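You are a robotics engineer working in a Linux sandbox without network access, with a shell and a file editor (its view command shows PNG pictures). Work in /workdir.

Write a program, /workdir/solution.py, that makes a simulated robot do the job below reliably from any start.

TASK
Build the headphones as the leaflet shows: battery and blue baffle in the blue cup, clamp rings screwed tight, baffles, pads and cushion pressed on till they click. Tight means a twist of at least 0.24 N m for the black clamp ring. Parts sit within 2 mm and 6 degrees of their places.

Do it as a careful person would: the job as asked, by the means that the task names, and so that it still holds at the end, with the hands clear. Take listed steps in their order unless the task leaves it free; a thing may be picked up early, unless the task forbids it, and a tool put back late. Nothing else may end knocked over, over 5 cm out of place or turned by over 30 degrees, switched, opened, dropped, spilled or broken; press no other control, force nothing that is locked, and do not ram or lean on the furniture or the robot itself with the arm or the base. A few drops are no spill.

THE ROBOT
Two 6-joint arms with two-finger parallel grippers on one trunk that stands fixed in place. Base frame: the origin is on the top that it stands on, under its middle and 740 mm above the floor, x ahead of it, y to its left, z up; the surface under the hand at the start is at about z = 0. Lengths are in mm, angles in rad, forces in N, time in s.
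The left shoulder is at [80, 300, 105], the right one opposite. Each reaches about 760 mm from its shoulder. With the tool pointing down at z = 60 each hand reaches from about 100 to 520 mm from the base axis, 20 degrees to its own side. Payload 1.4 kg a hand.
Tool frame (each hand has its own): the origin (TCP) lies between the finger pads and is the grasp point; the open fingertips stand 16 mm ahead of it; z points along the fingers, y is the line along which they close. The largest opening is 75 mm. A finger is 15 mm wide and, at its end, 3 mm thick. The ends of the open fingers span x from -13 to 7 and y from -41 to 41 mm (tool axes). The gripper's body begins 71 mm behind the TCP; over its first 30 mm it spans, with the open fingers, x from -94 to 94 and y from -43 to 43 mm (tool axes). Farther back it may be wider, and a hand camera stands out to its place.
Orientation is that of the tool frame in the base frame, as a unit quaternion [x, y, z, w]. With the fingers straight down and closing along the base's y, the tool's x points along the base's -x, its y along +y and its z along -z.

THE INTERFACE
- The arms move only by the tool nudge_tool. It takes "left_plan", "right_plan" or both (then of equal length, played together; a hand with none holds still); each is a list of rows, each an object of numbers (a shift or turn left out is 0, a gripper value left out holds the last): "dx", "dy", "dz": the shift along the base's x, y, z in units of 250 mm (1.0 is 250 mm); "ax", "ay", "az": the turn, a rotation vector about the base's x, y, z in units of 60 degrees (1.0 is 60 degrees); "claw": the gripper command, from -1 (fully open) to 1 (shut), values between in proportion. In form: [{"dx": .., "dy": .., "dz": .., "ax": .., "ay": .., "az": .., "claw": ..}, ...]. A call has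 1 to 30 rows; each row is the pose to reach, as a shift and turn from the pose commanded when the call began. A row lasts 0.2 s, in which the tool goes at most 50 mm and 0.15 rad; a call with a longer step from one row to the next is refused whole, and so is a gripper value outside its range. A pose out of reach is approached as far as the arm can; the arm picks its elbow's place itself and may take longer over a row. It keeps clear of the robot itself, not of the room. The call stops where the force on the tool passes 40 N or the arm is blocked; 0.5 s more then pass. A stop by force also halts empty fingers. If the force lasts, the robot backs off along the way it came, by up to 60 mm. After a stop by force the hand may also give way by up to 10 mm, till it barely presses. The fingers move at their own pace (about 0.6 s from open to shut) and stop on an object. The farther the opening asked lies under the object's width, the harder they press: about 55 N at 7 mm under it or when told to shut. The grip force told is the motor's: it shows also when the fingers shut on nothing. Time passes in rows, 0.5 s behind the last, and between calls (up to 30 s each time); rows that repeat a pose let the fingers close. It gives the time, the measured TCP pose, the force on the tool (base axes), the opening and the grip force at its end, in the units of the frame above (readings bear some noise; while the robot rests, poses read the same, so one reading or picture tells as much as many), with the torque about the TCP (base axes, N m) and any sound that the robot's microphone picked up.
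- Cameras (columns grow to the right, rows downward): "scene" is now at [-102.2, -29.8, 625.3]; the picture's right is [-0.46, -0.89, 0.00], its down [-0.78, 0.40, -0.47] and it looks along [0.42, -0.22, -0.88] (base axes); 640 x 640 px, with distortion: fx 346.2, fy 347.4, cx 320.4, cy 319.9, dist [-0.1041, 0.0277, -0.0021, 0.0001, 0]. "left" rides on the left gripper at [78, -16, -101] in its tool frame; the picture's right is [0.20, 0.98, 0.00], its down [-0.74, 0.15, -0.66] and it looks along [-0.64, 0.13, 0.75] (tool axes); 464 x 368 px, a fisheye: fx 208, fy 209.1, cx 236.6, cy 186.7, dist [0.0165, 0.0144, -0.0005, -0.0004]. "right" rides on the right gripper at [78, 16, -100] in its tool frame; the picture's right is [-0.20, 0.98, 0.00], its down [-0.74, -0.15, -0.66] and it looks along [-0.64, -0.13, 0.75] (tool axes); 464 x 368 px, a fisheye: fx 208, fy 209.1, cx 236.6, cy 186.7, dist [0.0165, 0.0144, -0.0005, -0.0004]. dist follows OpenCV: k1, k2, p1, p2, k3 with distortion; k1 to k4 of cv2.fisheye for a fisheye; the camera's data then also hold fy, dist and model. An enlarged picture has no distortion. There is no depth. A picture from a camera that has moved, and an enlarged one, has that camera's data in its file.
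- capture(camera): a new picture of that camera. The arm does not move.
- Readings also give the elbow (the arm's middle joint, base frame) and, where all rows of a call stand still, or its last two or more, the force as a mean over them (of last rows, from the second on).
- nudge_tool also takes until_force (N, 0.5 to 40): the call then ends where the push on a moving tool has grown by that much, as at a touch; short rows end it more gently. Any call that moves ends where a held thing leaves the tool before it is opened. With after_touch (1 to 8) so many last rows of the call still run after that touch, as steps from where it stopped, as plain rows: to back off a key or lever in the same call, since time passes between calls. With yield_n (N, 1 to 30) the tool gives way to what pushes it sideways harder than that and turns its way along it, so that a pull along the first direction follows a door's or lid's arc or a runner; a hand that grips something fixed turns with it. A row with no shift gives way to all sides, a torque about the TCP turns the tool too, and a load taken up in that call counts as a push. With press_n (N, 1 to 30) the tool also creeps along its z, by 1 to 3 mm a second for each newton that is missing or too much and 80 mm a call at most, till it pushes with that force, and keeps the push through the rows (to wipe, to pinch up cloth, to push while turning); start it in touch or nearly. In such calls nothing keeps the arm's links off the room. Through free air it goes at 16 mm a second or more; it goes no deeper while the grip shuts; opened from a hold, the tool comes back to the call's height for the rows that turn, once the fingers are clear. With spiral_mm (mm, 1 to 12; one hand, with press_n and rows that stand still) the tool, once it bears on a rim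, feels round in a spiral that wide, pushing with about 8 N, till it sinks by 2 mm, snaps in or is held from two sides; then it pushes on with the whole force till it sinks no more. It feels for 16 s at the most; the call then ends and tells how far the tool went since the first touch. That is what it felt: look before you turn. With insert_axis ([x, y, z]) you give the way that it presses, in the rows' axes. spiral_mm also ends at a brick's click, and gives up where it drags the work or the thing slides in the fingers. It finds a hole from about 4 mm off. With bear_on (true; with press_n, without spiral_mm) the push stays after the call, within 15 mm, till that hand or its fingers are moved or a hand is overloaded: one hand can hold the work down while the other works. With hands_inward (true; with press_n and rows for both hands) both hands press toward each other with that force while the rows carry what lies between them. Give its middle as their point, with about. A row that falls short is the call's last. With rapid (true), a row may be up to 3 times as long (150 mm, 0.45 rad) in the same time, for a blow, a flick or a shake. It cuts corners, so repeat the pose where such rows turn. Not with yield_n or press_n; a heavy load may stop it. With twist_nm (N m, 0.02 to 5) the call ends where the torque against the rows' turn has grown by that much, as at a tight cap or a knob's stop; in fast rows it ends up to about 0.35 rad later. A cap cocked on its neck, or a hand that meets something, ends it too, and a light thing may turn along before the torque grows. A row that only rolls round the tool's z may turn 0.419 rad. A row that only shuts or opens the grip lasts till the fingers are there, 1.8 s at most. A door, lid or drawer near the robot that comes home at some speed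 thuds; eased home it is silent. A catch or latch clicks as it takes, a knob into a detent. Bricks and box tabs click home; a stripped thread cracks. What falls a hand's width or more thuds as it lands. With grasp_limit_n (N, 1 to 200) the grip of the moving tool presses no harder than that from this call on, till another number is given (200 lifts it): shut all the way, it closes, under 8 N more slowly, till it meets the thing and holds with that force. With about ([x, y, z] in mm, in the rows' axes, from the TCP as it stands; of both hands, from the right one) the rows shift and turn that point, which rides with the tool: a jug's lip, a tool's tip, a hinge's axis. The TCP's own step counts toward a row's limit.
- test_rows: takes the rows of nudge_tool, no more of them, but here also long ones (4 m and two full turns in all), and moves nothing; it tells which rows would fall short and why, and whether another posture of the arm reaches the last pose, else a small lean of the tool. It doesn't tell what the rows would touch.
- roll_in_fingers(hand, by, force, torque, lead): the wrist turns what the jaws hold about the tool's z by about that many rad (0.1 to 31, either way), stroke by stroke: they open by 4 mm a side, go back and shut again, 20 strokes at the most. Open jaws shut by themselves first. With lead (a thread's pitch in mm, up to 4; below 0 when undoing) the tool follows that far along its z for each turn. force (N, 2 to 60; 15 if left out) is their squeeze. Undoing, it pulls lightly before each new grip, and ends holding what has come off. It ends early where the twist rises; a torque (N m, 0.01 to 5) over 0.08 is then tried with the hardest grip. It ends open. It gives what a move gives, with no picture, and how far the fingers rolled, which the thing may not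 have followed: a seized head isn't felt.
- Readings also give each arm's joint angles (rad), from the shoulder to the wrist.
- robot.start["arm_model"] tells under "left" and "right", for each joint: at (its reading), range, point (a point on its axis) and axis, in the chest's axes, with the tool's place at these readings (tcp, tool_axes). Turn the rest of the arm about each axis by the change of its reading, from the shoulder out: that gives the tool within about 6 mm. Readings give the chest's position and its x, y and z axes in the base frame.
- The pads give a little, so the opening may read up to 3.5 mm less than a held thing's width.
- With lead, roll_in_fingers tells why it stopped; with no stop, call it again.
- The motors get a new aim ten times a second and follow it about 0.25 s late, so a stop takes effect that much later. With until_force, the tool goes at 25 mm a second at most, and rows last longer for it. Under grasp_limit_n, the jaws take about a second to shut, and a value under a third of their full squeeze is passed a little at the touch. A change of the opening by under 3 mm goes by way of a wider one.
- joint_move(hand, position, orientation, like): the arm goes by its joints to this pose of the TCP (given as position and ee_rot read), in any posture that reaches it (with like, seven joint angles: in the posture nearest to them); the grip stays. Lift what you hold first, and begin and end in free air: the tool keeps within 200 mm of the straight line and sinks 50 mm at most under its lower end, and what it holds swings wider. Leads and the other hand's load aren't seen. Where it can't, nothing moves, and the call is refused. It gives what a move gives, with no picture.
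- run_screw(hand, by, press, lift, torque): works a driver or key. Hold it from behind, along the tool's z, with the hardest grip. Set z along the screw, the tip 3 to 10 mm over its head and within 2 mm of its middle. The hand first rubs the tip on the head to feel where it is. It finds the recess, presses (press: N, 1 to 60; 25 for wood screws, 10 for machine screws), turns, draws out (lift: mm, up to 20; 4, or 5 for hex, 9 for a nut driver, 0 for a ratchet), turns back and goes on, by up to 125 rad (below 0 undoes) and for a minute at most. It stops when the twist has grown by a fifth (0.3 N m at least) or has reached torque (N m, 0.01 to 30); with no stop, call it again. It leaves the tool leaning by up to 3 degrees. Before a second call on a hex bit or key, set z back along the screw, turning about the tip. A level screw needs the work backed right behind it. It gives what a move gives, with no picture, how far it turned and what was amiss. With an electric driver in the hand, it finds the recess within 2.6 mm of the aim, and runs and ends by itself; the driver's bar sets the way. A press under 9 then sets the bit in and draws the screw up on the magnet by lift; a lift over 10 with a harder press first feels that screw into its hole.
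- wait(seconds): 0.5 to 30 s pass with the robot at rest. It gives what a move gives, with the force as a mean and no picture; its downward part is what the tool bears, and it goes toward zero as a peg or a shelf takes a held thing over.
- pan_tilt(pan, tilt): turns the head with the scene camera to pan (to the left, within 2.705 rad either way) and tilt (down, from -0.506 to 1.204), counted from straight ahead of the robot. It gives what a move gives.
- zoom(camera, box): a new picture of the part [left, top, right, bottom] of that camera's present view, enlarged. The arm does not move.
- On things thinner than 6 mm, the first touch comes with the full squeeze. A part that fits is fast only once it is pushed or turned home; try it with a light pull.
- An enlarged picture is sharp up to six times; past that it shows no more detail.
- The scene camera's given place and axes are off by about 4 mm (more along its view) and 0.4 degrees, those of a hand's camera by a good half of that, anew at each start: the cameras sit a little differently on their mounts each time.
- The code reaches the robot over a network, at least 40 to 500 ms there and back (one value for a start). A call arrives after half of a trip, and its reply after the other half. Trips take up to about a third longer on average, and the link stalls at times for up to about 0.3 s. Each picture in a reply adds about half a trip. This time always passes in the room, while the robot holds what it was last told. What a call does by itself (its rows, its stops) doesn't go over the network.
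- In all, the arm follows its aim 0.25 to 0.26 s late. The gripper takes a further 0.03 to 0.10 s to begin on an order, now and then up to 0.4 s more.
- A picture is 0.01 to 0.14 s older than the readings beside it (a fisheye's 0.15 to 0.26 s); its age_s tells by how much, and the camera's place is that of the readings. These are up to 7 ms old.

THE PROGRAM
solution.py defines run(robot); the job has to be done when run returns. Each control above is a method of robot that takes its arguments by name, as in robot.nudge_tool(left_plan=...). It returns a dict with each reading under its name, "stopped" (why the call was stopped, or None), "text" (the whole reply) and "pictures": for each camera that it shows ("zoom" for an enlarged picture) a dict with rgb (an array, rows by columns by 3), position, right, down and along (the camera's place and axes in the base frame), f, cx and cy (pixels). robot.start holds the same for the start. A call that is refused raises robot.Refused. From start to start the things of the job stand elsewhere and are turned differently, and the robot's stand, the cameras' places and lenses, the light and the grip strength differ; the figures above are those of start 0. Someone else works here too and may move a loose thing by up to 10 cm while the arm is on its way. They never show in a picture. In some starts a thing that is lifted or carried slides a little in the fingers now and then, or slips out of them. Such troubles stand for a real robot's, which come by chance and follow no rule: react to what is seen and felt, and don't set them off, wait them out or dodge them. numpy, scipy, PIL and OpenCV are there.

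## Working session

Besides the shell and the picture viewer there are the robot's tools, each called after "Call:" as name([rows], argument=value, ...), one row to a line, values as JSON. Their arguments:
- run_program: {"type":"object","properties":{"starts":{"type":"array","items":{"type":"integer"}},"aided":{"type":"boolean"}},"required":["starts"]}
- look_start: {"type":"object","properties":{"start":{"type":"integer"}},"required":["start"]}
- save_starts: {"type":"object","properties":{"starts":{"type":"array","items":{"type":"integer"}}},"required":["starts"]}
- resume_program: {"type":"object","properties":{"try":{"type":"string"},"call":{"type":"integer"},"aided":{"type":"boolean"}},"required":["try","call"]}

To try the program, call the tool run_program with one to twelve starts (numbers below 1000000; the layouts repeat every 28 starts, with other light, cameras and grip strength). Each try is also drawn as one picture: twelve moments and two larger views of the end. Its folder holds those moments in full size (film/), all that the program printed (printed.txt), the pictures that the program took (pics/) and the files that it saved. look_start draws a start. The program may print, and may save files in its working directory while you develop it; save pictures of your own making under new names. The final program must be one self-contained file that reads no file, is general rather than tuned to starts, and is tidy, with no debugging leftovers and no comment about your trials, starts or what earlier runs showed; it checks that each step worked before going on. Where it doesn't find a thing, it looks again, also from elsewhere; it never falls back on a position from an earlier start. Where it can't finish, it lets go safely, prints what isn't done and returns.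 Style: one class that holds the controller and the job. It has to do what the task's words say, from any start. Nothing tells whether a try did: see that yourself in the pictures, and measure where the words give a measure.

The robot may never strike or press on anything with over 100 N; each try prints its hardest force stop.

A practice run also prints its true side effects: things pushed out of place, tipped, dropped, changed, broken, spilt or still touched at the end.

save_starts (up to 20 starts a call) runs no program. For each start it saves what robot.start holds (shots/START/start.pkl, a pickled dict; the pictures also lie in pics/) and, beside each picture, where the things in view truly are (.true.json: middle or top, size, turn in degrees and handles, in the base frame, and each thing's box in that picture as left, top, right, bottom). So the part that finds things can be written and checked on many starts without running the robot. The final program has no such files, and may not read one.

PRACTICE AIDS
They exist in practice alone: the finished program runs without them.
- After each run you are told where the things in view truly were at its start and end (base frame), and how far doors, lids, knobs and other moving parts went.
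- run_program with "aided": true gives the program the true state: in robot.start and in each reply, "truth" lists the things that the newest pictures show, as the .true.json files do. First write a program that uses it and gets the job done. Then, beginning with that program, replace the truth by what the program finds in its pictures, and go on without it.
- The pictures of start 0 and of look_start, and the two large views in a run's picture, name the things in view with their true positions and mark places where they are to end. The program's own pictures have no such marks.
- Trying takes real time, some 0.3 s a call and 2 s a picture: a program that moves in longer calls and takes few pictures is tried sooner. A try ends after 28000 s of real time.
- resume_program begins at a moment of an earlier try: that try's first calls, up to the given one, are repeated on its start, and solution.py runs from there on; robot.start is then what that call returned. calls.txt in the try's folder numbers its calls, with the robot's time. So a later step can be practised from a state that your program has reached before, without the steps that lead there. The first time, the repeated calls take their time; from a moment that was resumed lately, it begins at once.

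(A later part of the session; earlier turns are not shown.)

View /workdir/runs/046_start189/film.png

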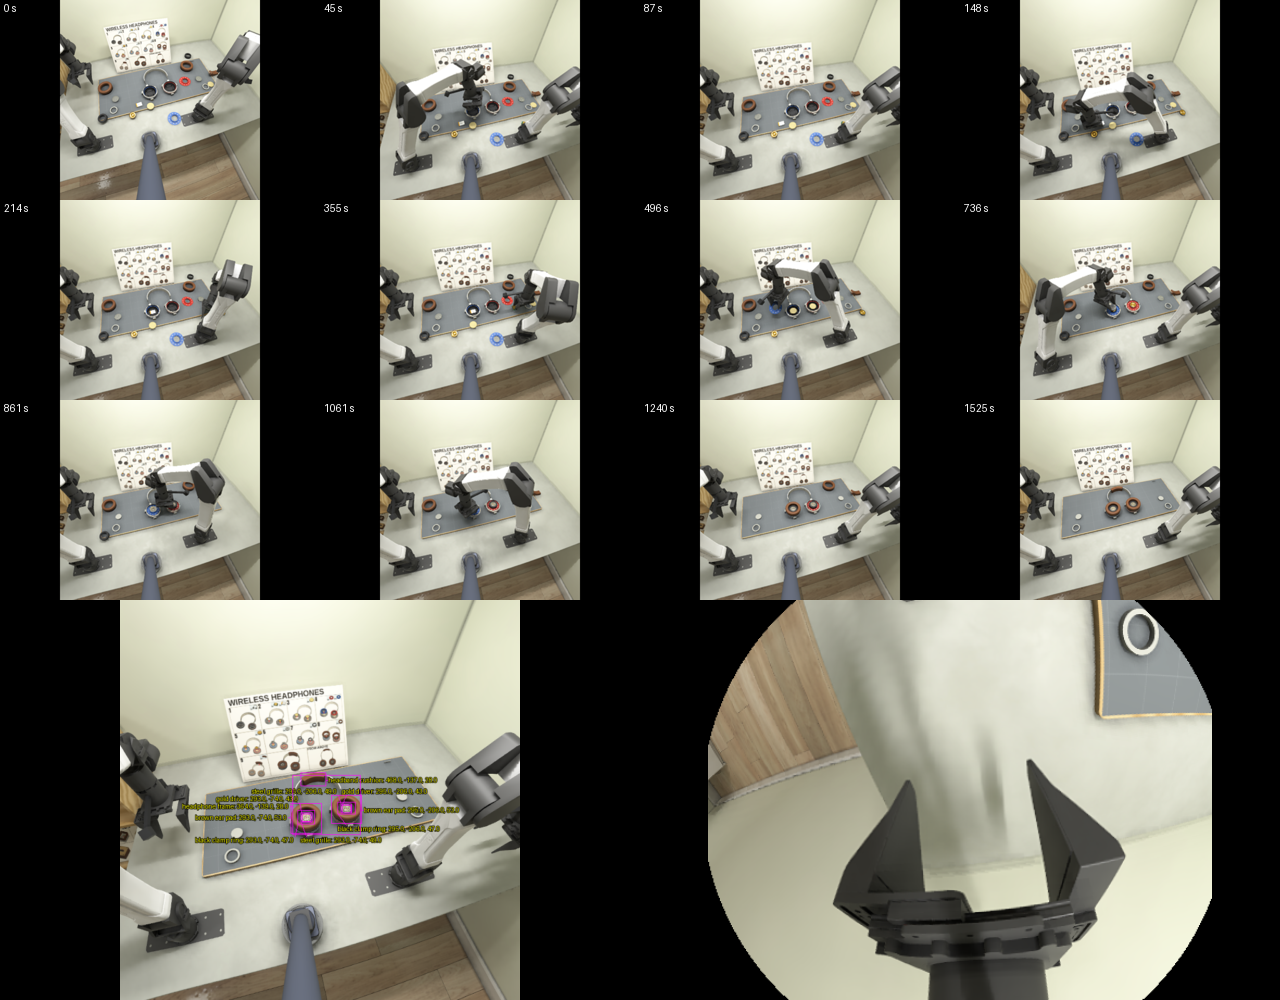

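```bash
cd /workdir; cat src/*.py | cmp - solution.py && echo same; wc -l solution.py; ls runs/046_start189 runs/046_start189/film; cat runs/046_start189/printed.txt
```

```text
same
1782 solution.py
runs/046_start189:
calls.txt
film
film.png
pics
printed.txt
solution.py

runs/046_start189/film:
00_0s.png
01_45s.png
02_87s.png
03_148s.png
04_214s.png
05_355s.png
06_496s.png
07_736s.png
08_861s.png
09_1061s.png
10_1240s.png
11_1525s.png
battery (blue): seated within 0.5 mm and 0 degrees
Trying anew, as the module is not in the fingers.
Trying anew, as the module is not in the fingers.
Trying anew, as the right arm stopped short: stopped in row 8 (right hand): the held thing left the tool; the commanded pose is now the measured one.
Trying anew, as the module is not where it was.
module (red): seated within 0.5 mm and 0 degrees
felt (red): seated within 0.3 mm and 0 degrees
felt (blue): seated within 0.4 mm and 0 degrees
Trying anew, as the blue baffle has slid in the fingers.
blue baffle (blue): clicked in
red baffle (red): clicked in
driver (red): seated within 0.4 mm and 0 degrees
driver (blue): seated within 0.5 mm and 0 degrees
grille (blue): seated within 1.2 mm and 3 degrees
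grille (red): seated within 0.2 mm and 0 degrees
ring (red): seated within 0.1 mm and 0 degrees
screw (red): tight, meets 0.35 N m
ring (blue): seated within 0.4 mm and 0 degrees
screw (blue): tight, meets 0.35 N m
pad (blue): clicked in
pad (red): clicked in
Trying anew, as the cushion is not where it was.
Trying anew, as the cushion is not where it was.
Trying anew, as the cushion is not where it was.
cushion (band): clicked in
The headphones are built.
```

```bash
cd /workdir; cat src/90_job.py
```

```text
    # ------------------------------------------------------------ handling

    def choose(self, name, place):
        """The part for a place: one that already lies there, else the one on that side."""
        if self.missing(name) > 0:
            self.survey(name)
        if self.missing(name) > 0:          # it is nowhere else to be seen, so it may have fallen into its place
            self.note(name, self.place_pose(place) @ KINDS[name].seat, 0)
        parts = [part for part in self.loose if part.name == name]
        if not parts:
            raise Setback(f'no {name} is to be seen')
        side = PLACES[place][1, 3]
        return max(parts, key=lambda part: (self.place_at(middle(part)) == place, middle(part)[1] * side))

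    def approach(self, part, goal):
        """Brings a hand over a part.  Returns the grip to take, the part's pose as seen, and the pose at which it
        has to be set down on its way (None if that grip takes it to its goal)."""
        for _ in range(4):
            options, stop = self.ways(part, goal)
            if not options and not part.sure:
                self.see(self.hover(self.arms, middle(part), (65, 100)), part)
                continue
            option, known = self.travel(options), part.sure
            seen = self.see(option.arm, part)
            T = part.pose @ option.hold
            if norm(change(option.pose, T) * LEVER) < 30:
                if self.strain(option.arm, T[None], option.opening, part)[0] < option.pick + 1.5:
                    return option, seen, stop
                if known:
                    self.shunned.append((option.arm, option.pose))
        raise Setback(f'no sure grip on the {part.name}')

    def grasp(self, part, option, seen):
        """Grips a part from just over it, after one more look."""
        arm, T = option.arm, seen @ option.hold
        above = carry(seen, part.kind.skin)[:, 2].max() - carry(T, TIP)[2] + 8
        self.glide(arm, backed_off(T, above), 12)
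        seen = self.see(arm, part)
        if norm(change(T, seen @ option.hold) * LEVER) > 12:
            raise Setback(f'the {part.name} has moved')
        self.glide(arm, seen @ option.hold, 4)
        self.settle(arm, seen @ option.hold)
        self.jaws(arm, 0)
        arm.part, arm.held, arm.width, part.sure = part, option.skew @ inv(self.tool(arm)) @ seen, option.width, False
        self.feel(arm)

    def lift(self, arm):
        """Lifts the part in a hand a little, and finds how it sits between the fingers."""
        kind = arm.part.kind
        self.glide(arm, pose((0, 0, 22)) @ self.tool(arm), 7)
        self.feel(arm)
        T = self.tool(arm) @ arm.held
        view = self.look(arm, carry(T, kind.middle), kind.radius + 12)
        found = locate(view, kind, [T], 5, (1.5, 1.5, 1.5, .04, .04, .04))
        if found.score > .35:
            arm.held = inv(self.tool(arm)) @ found.pose

    def bring(self, arm, goals, rise):
        """Carries the part in a hand to rise mm over the handiest of some poses, and returns that."""
        poses = goals @ inv(arm.held)
        costs = self.strain(arm, poses, arm.width + 3, arm.part, 4) + np.arange(len(poses)) / 500
        choice = self.travel(self.ranked(arm, poses, costs, rise))
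        self.feel(arm)
        return choice.pose @ arm.held

    def let_go(self, arm):
        """Opens the fingers a little, draws them off the part and opens them fully.  A part that pops out as they
        open is pressed in again.  A finger that is under the part is drawn out low, so as not to tip it."""
        x, y, z = self.tool(arm)[:3, 1]
        under = abs(z) > .35
        for tries_left in 2, 1, 0:
            clicked = self.clicked
            self.relax(arm)
            self.jaws(arm, arm.width + (8 if under else 5))
            if self.clicked or not clicked or not tries_left:
                break
            self.jaws(arm, 0)
            self.press(arm, self.tool(arm))
        arm.part.pose, arm.part = self.tool(arm) @ arm.held, None
        if under:
            ahead = unit(np.array([x, y, 0]) * z) + self.tool(arm)[:3, 2]
            self.glide(arm, pose(unit(ahead) * -14) @ self.tool(arm), 4)
        self.glide(arm, backed_off(self.tool(arm), RISE - 2), 8)
        self.jaws(arm, 75)

    def set_down(self, arm, goals):
        """Sets the part in a hand down at the handiest of some poses, feeling for what bears it."""
        kind = arm.part.kind
        goal = self.bring(arm, pose((0, 0, 1.5)) @ goals, 15)
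        self.check_hold(arm, self.look(arm, carry(self.tool(arm) @ arm.held, kind.middle), kind.radius + 12))
        T = aligned(kind, pose((0, 0, -1.5)) @ goal, self.tool(arm) @ arm.held) @ inv(arm.held)
        self.glide(arm, T, 3)
        for _ in range(4):
            self.follow(arm, self.trace(arm, [T] * 3), push=5)
            rise = carry(self.tool(arm) - T, TIP)[2]
            if abs(rise) < 1.6:
                break
            T = pose((0, 0, rise)) @ T
        self.let_go(arm)

    def put_aside(self, arm):
        """Sets the part in a hand down on a free spot of the board, as it hangs."""
        part = arm.part
        part.pose = self.tool(arm) @ arm.held
        hanging = pose(-middle(part)) @ part.pose
        self.set_down(arm, np.array([self.rest(part.kind, pose(spot) @ yaw(k * pi / 3) @ hanging)
                                     for spot in self.free_spots(part)[:80] for k in range(6)]))

    def press(self, arm, T):
        """Presses down at a tool pose, ever harder, till something clicks."""
        for force in 8, 14, 20, 26:
            if not self.clicked:
                self.follow(arm, self.trace(arm, [T] * 3), push=force)

    def insert(self, arm, place):
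        """Seats the part in a hand.  While it is seen to stay proud or aside, lifts it and allows for that drift."""
        kind, drift = arm.part.kind, np.zeros(3)
        self.bring(arm, self.place_pose(place) @ kind.seat @ symmetries(kind), kind.entry + 12)
        self.glide(arm, pose((0, 0, kind.entry + 6)) @ self.sight(arm, place, 1), 3)
        T = self.sight(arm, place, .5)
        for tolerance in 1.1, 1.2, 1.3, 1.5, 1.7:
            T = pose(-drift) @ T
            if place == 'band':             # the cushion's thick side, which hangs lower, is led by the band
                for shift in (-2, 0, 29), (-2, 0, 22), (1.5, 0, 21):
                    self.glide(arm, pose(shift) @ T, 2)
                self.wiggle(arm, T, 21, 12)
                self.glide(arm, pose((0, 0, -2)) @ T, 2)
            else:
                self.wiggle(arm, T, kind.entry + 3.5, kind.proud - 3)
            self.doubt[30:, 30:] += spread(.7, .7, .006)
            if kind.clicks:
                self.press(arm, self.tool(arm))
            if self.clicked == kind.clicks:  # it has clicked in; or a ring has caught its thread, and tugs at it
                return
            T = self.sight(arm, place, .5)
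            off = change(T @ arm.held, self.tool(arm) @ arm.held)[:3]
            if not kind.clicks and max(norm(off[:2]), off[2] - kind.proud) < tolerance + kind.proud / 3:
                return
            drift = np.clip(drift + off * [.7, .7, 0], -2.5, 2.5)
            self.glide(arm, pose((0, 0, kind.entry + 6) - drift) @ T, 3)
        raise Setback(f'the {arm.part.name} does not go into its place')

    def look_over(self, place):
        """Brings an empty hand over a place."""
        return self.hover(self.arms, carry(self.place_pose(place), OVER), (65, 110))

    def assemble(self, name, place):
        """Brings a part to its place, by way of a stopover if no one grip can, and tells how it sits there."""
        kind = KINDS[name]
        for arm in self.arms:
            if arm.part:                    # after a setback: begin anew, with a free view of the place
                self.put_aside(arm)
                self.watch(self.look_over(place), place, 1)
        for _ in range(6):
            part = self.choose(name, place)
            there = self.place_at(middle(part)) == place
            if there and (self.clicked if kind.clicks else self.examine(self.look_over(place), part, place, 1)):
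                break
            option, seen, stop = self.approach(part, self.place_pose(place) @ kind.seat)
            arm = option.arm
            self.grasp(part, option, seen)
            if there and kind.clicks and stop is None:      # it may only lack a push
                self.press(arm, self.tool(arm))
            if not (kind.clicks and self.clicked):
                self.lift(arm)
                if stop is not None:
                    self.set_down(arm, stop @ symmetries(kind))
                    self.shunned.append((None, stop))
                    continue
                self.insert(arm, place)
            self.let_go(arm)
            if self.clicked if kind.clicks else self.examine(arm, part, place, .7):
                break
        else:
            raise Setback(f'the {name} does not get to its place')
        self.drop(part)
        if place != 'band' and kind.seat[2, 3] > 20:
            self.models[place] = shape(*self.models[place].solids, *shifted(kind.model, kind.seat[:3, 3], kind.clicks))
        if kind.clicks:
            return 'clicked in'
        return f'seated within {norm(part.off[:3]):.1f} mm and {np.degrees(norm(part.off[3:])):.0f} degrees'

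    # ------------------------------------------------------------ screwing

    def ring_poses(self, arm, place):
        """Upright tool poses round the ring of a cup, 0.1 rad apart, in the order in which they screw it down."""
        ring = self.place_pose(place) @ KINDS['ring'].seat
        outward = np.arctan2(*(ring[:2, 3] - arm.chain.base)[::-1])
        grip = grip_pose(pose((0, 0, 7)), 0)
        return np.array([pose(ring[:3, 3]) @ yaw(outward - angle) @ grip for angle in np.arange(-13, 14) * .1])

    def grip_ring(self, arm, place, share):
        """Brings the open fingers to the beginning of a stroke and shuts them on the ring."""
        self.watch(arm, place, share)
        poses = self.ring_poses(arm, place)
        self.glide(arm, poses[0], 5)
        self.settle(arm, poses[0])
        self.jaws(arm, 0, 25)
        if abs(arm.opening - 53) > 4:
            raise Setback('the clamp ring is not between the fingers')
        self.follow(arm, self.trace(arm, poses[[0, 0]]), push=10)
        return poses

    def screw(self, place):
        """Runs the ring of a cup down, bearing on it so that its baffle stays clicked in, and tightens it."""
        arm = min(self.arms, key=lambda arm: norm(self.place_pose(place)[:2, 3] - arm.chain.base))
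        self.travel([Record(arm=arm, pose=self.ring_poses(arm, place)[0], rise=25, opening=64)])
        stiff = False
        for stroke in range(12):
            poses = self.grip_ring(arm, place, .7 if stroke else 1)
            if stiff:                       # the proof: a slow short turn has to meet the full twist
                path = self.trace(arm, [moved(poses[0], change(poses[0], poses[1]) * .4 * k) for k in range(1, 21)])
                tight = self.follow(arm, path, push=10, twist_nm=PROOF_TWIST)
            else:
                tight = self.follow(arm, self.trace(arm, poses[1:]), push=10, twist_nm=RUN_TWIST)
            done, stiff = stiff and tight, tight
            self.doubt[30:, 30:] += spread(.7, .7, .008)
            self.press(arm, self.tool(arm))
            self.relax(arm)
            self.jaws(arm, 64)
            if done and self.clicked:
                break
            here = norm(change(poses, self.tool(arm))[:, 3:], axis=1).argmin()
            self.follow(arm, self.trace(arm, pose((0, 0, 3)) @ poses[here::-1]))
        else:
            raise Setback('a clamp ring does not get tight')
        self.glide(arm, pose((0, 0, 35)) @ self.tool(arm), 8)
        self.anchor(arm)
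        self.models[place] = shape(*self.models[place].solids, *CLAMP)
        self.watch(arm, place, 1)
        return f'tight, meets {PROOF_TWIST} N m'

    # ------------------------------------------------------------ the job

    def is_home(self, arm):
        """Whether the part in a hand has clicked in or is down in its cup, and so may not be lifted."""
        kind, T = arm.part.kind, self.tool(arm) @ arm.held
        gap = min(norm((T - self.place_pose(place) @ kind.seat)[:3, 3]) for place in TINT)
        return self.clicked if kind.clicks else gap < kind.proud + 2.5

    def recover(self):
        """After a setback: lets go of what isn't properly held, and draws low hands up."""
        for part in self.loose:
            part.sure = False
        for arm in self.arms:
            if arm.part and (abs(arm.opening + 1 - arm.width) > 5 or self.is_home(arm)):
                part, arm.part = arm.part, None
                part.pose = self.rest(part.kind, self.tool(arm) @ arm.held)
            if not arm.part and arm.opening < 70:
                self.jaws(arm, arm.opening + 8)
            x, y, z = carry(self.tool(arm), TIP) - [*arm.chain.base, 0]
            if z < 70:                      # an arm that is stretched out can't go straight up
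                self.shift(arm, (*unit(np.array([x, y])) * -15 * (np.hypot(x, y) > 430), 40))
            if arm.adrift:
                self.anchor(arm)

    def attempt(self, action, *arguments):
        """Does a step, anew after each setback."""
        self.shunned = []
        for tries_left in range(7, -1, -1):
            try:
                if tries_left < 7:
                    self.recover()
                return action(*arguments)
            except TROUBLES as setback:
                if not tries_left:
                    raise
                print(f'Trying anew, as {setback}.')

    def prepare(self):
        if self.board is None:
            for arm in self.arms:
                self.anchor(arm)
            self.find_frame()
        for arm in self.arms:
            if not arm.calibrated:
                self.calibrate(arm)
        self.survey(self.steps[0][0])

    def withdraw(self):
        for arm in self.arms:
            if arm.part:
                self.put_aside(arm)
        for arm in self.arms:
            self.park(arm)

    def do_steps(self):
        while self.steps:
            name, place = self.steps[0]
            if name == 'screw':
                finding = self.attempt(self.screw, place)
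            else:
                self.clicked = not KINDS[name].clicks
                finding = self.attempt(self.assemble, name, place)
            print(f'{name} ({place}): {finding}')
            self.steps.pop(0)

    def build(self):
        try:
            self.attempt(self.prepare)
            self.do_steps()
            print('The headphones are built.')
        except TROUBLES as setback:
            print(f'Gave up, as {setback}.  Not done:', ', '.join(f'{name} ({place})' for name, place in self.steps))
        try:
            self.recover()
            if self.board is not None:
                self.attempt(self.withdraw)
        except TROUBLES as setback:
            print(f'The hands are not drawn back, as {setback}.')


def run(robot):
    HeadphoneBuilder(robot).build()
```

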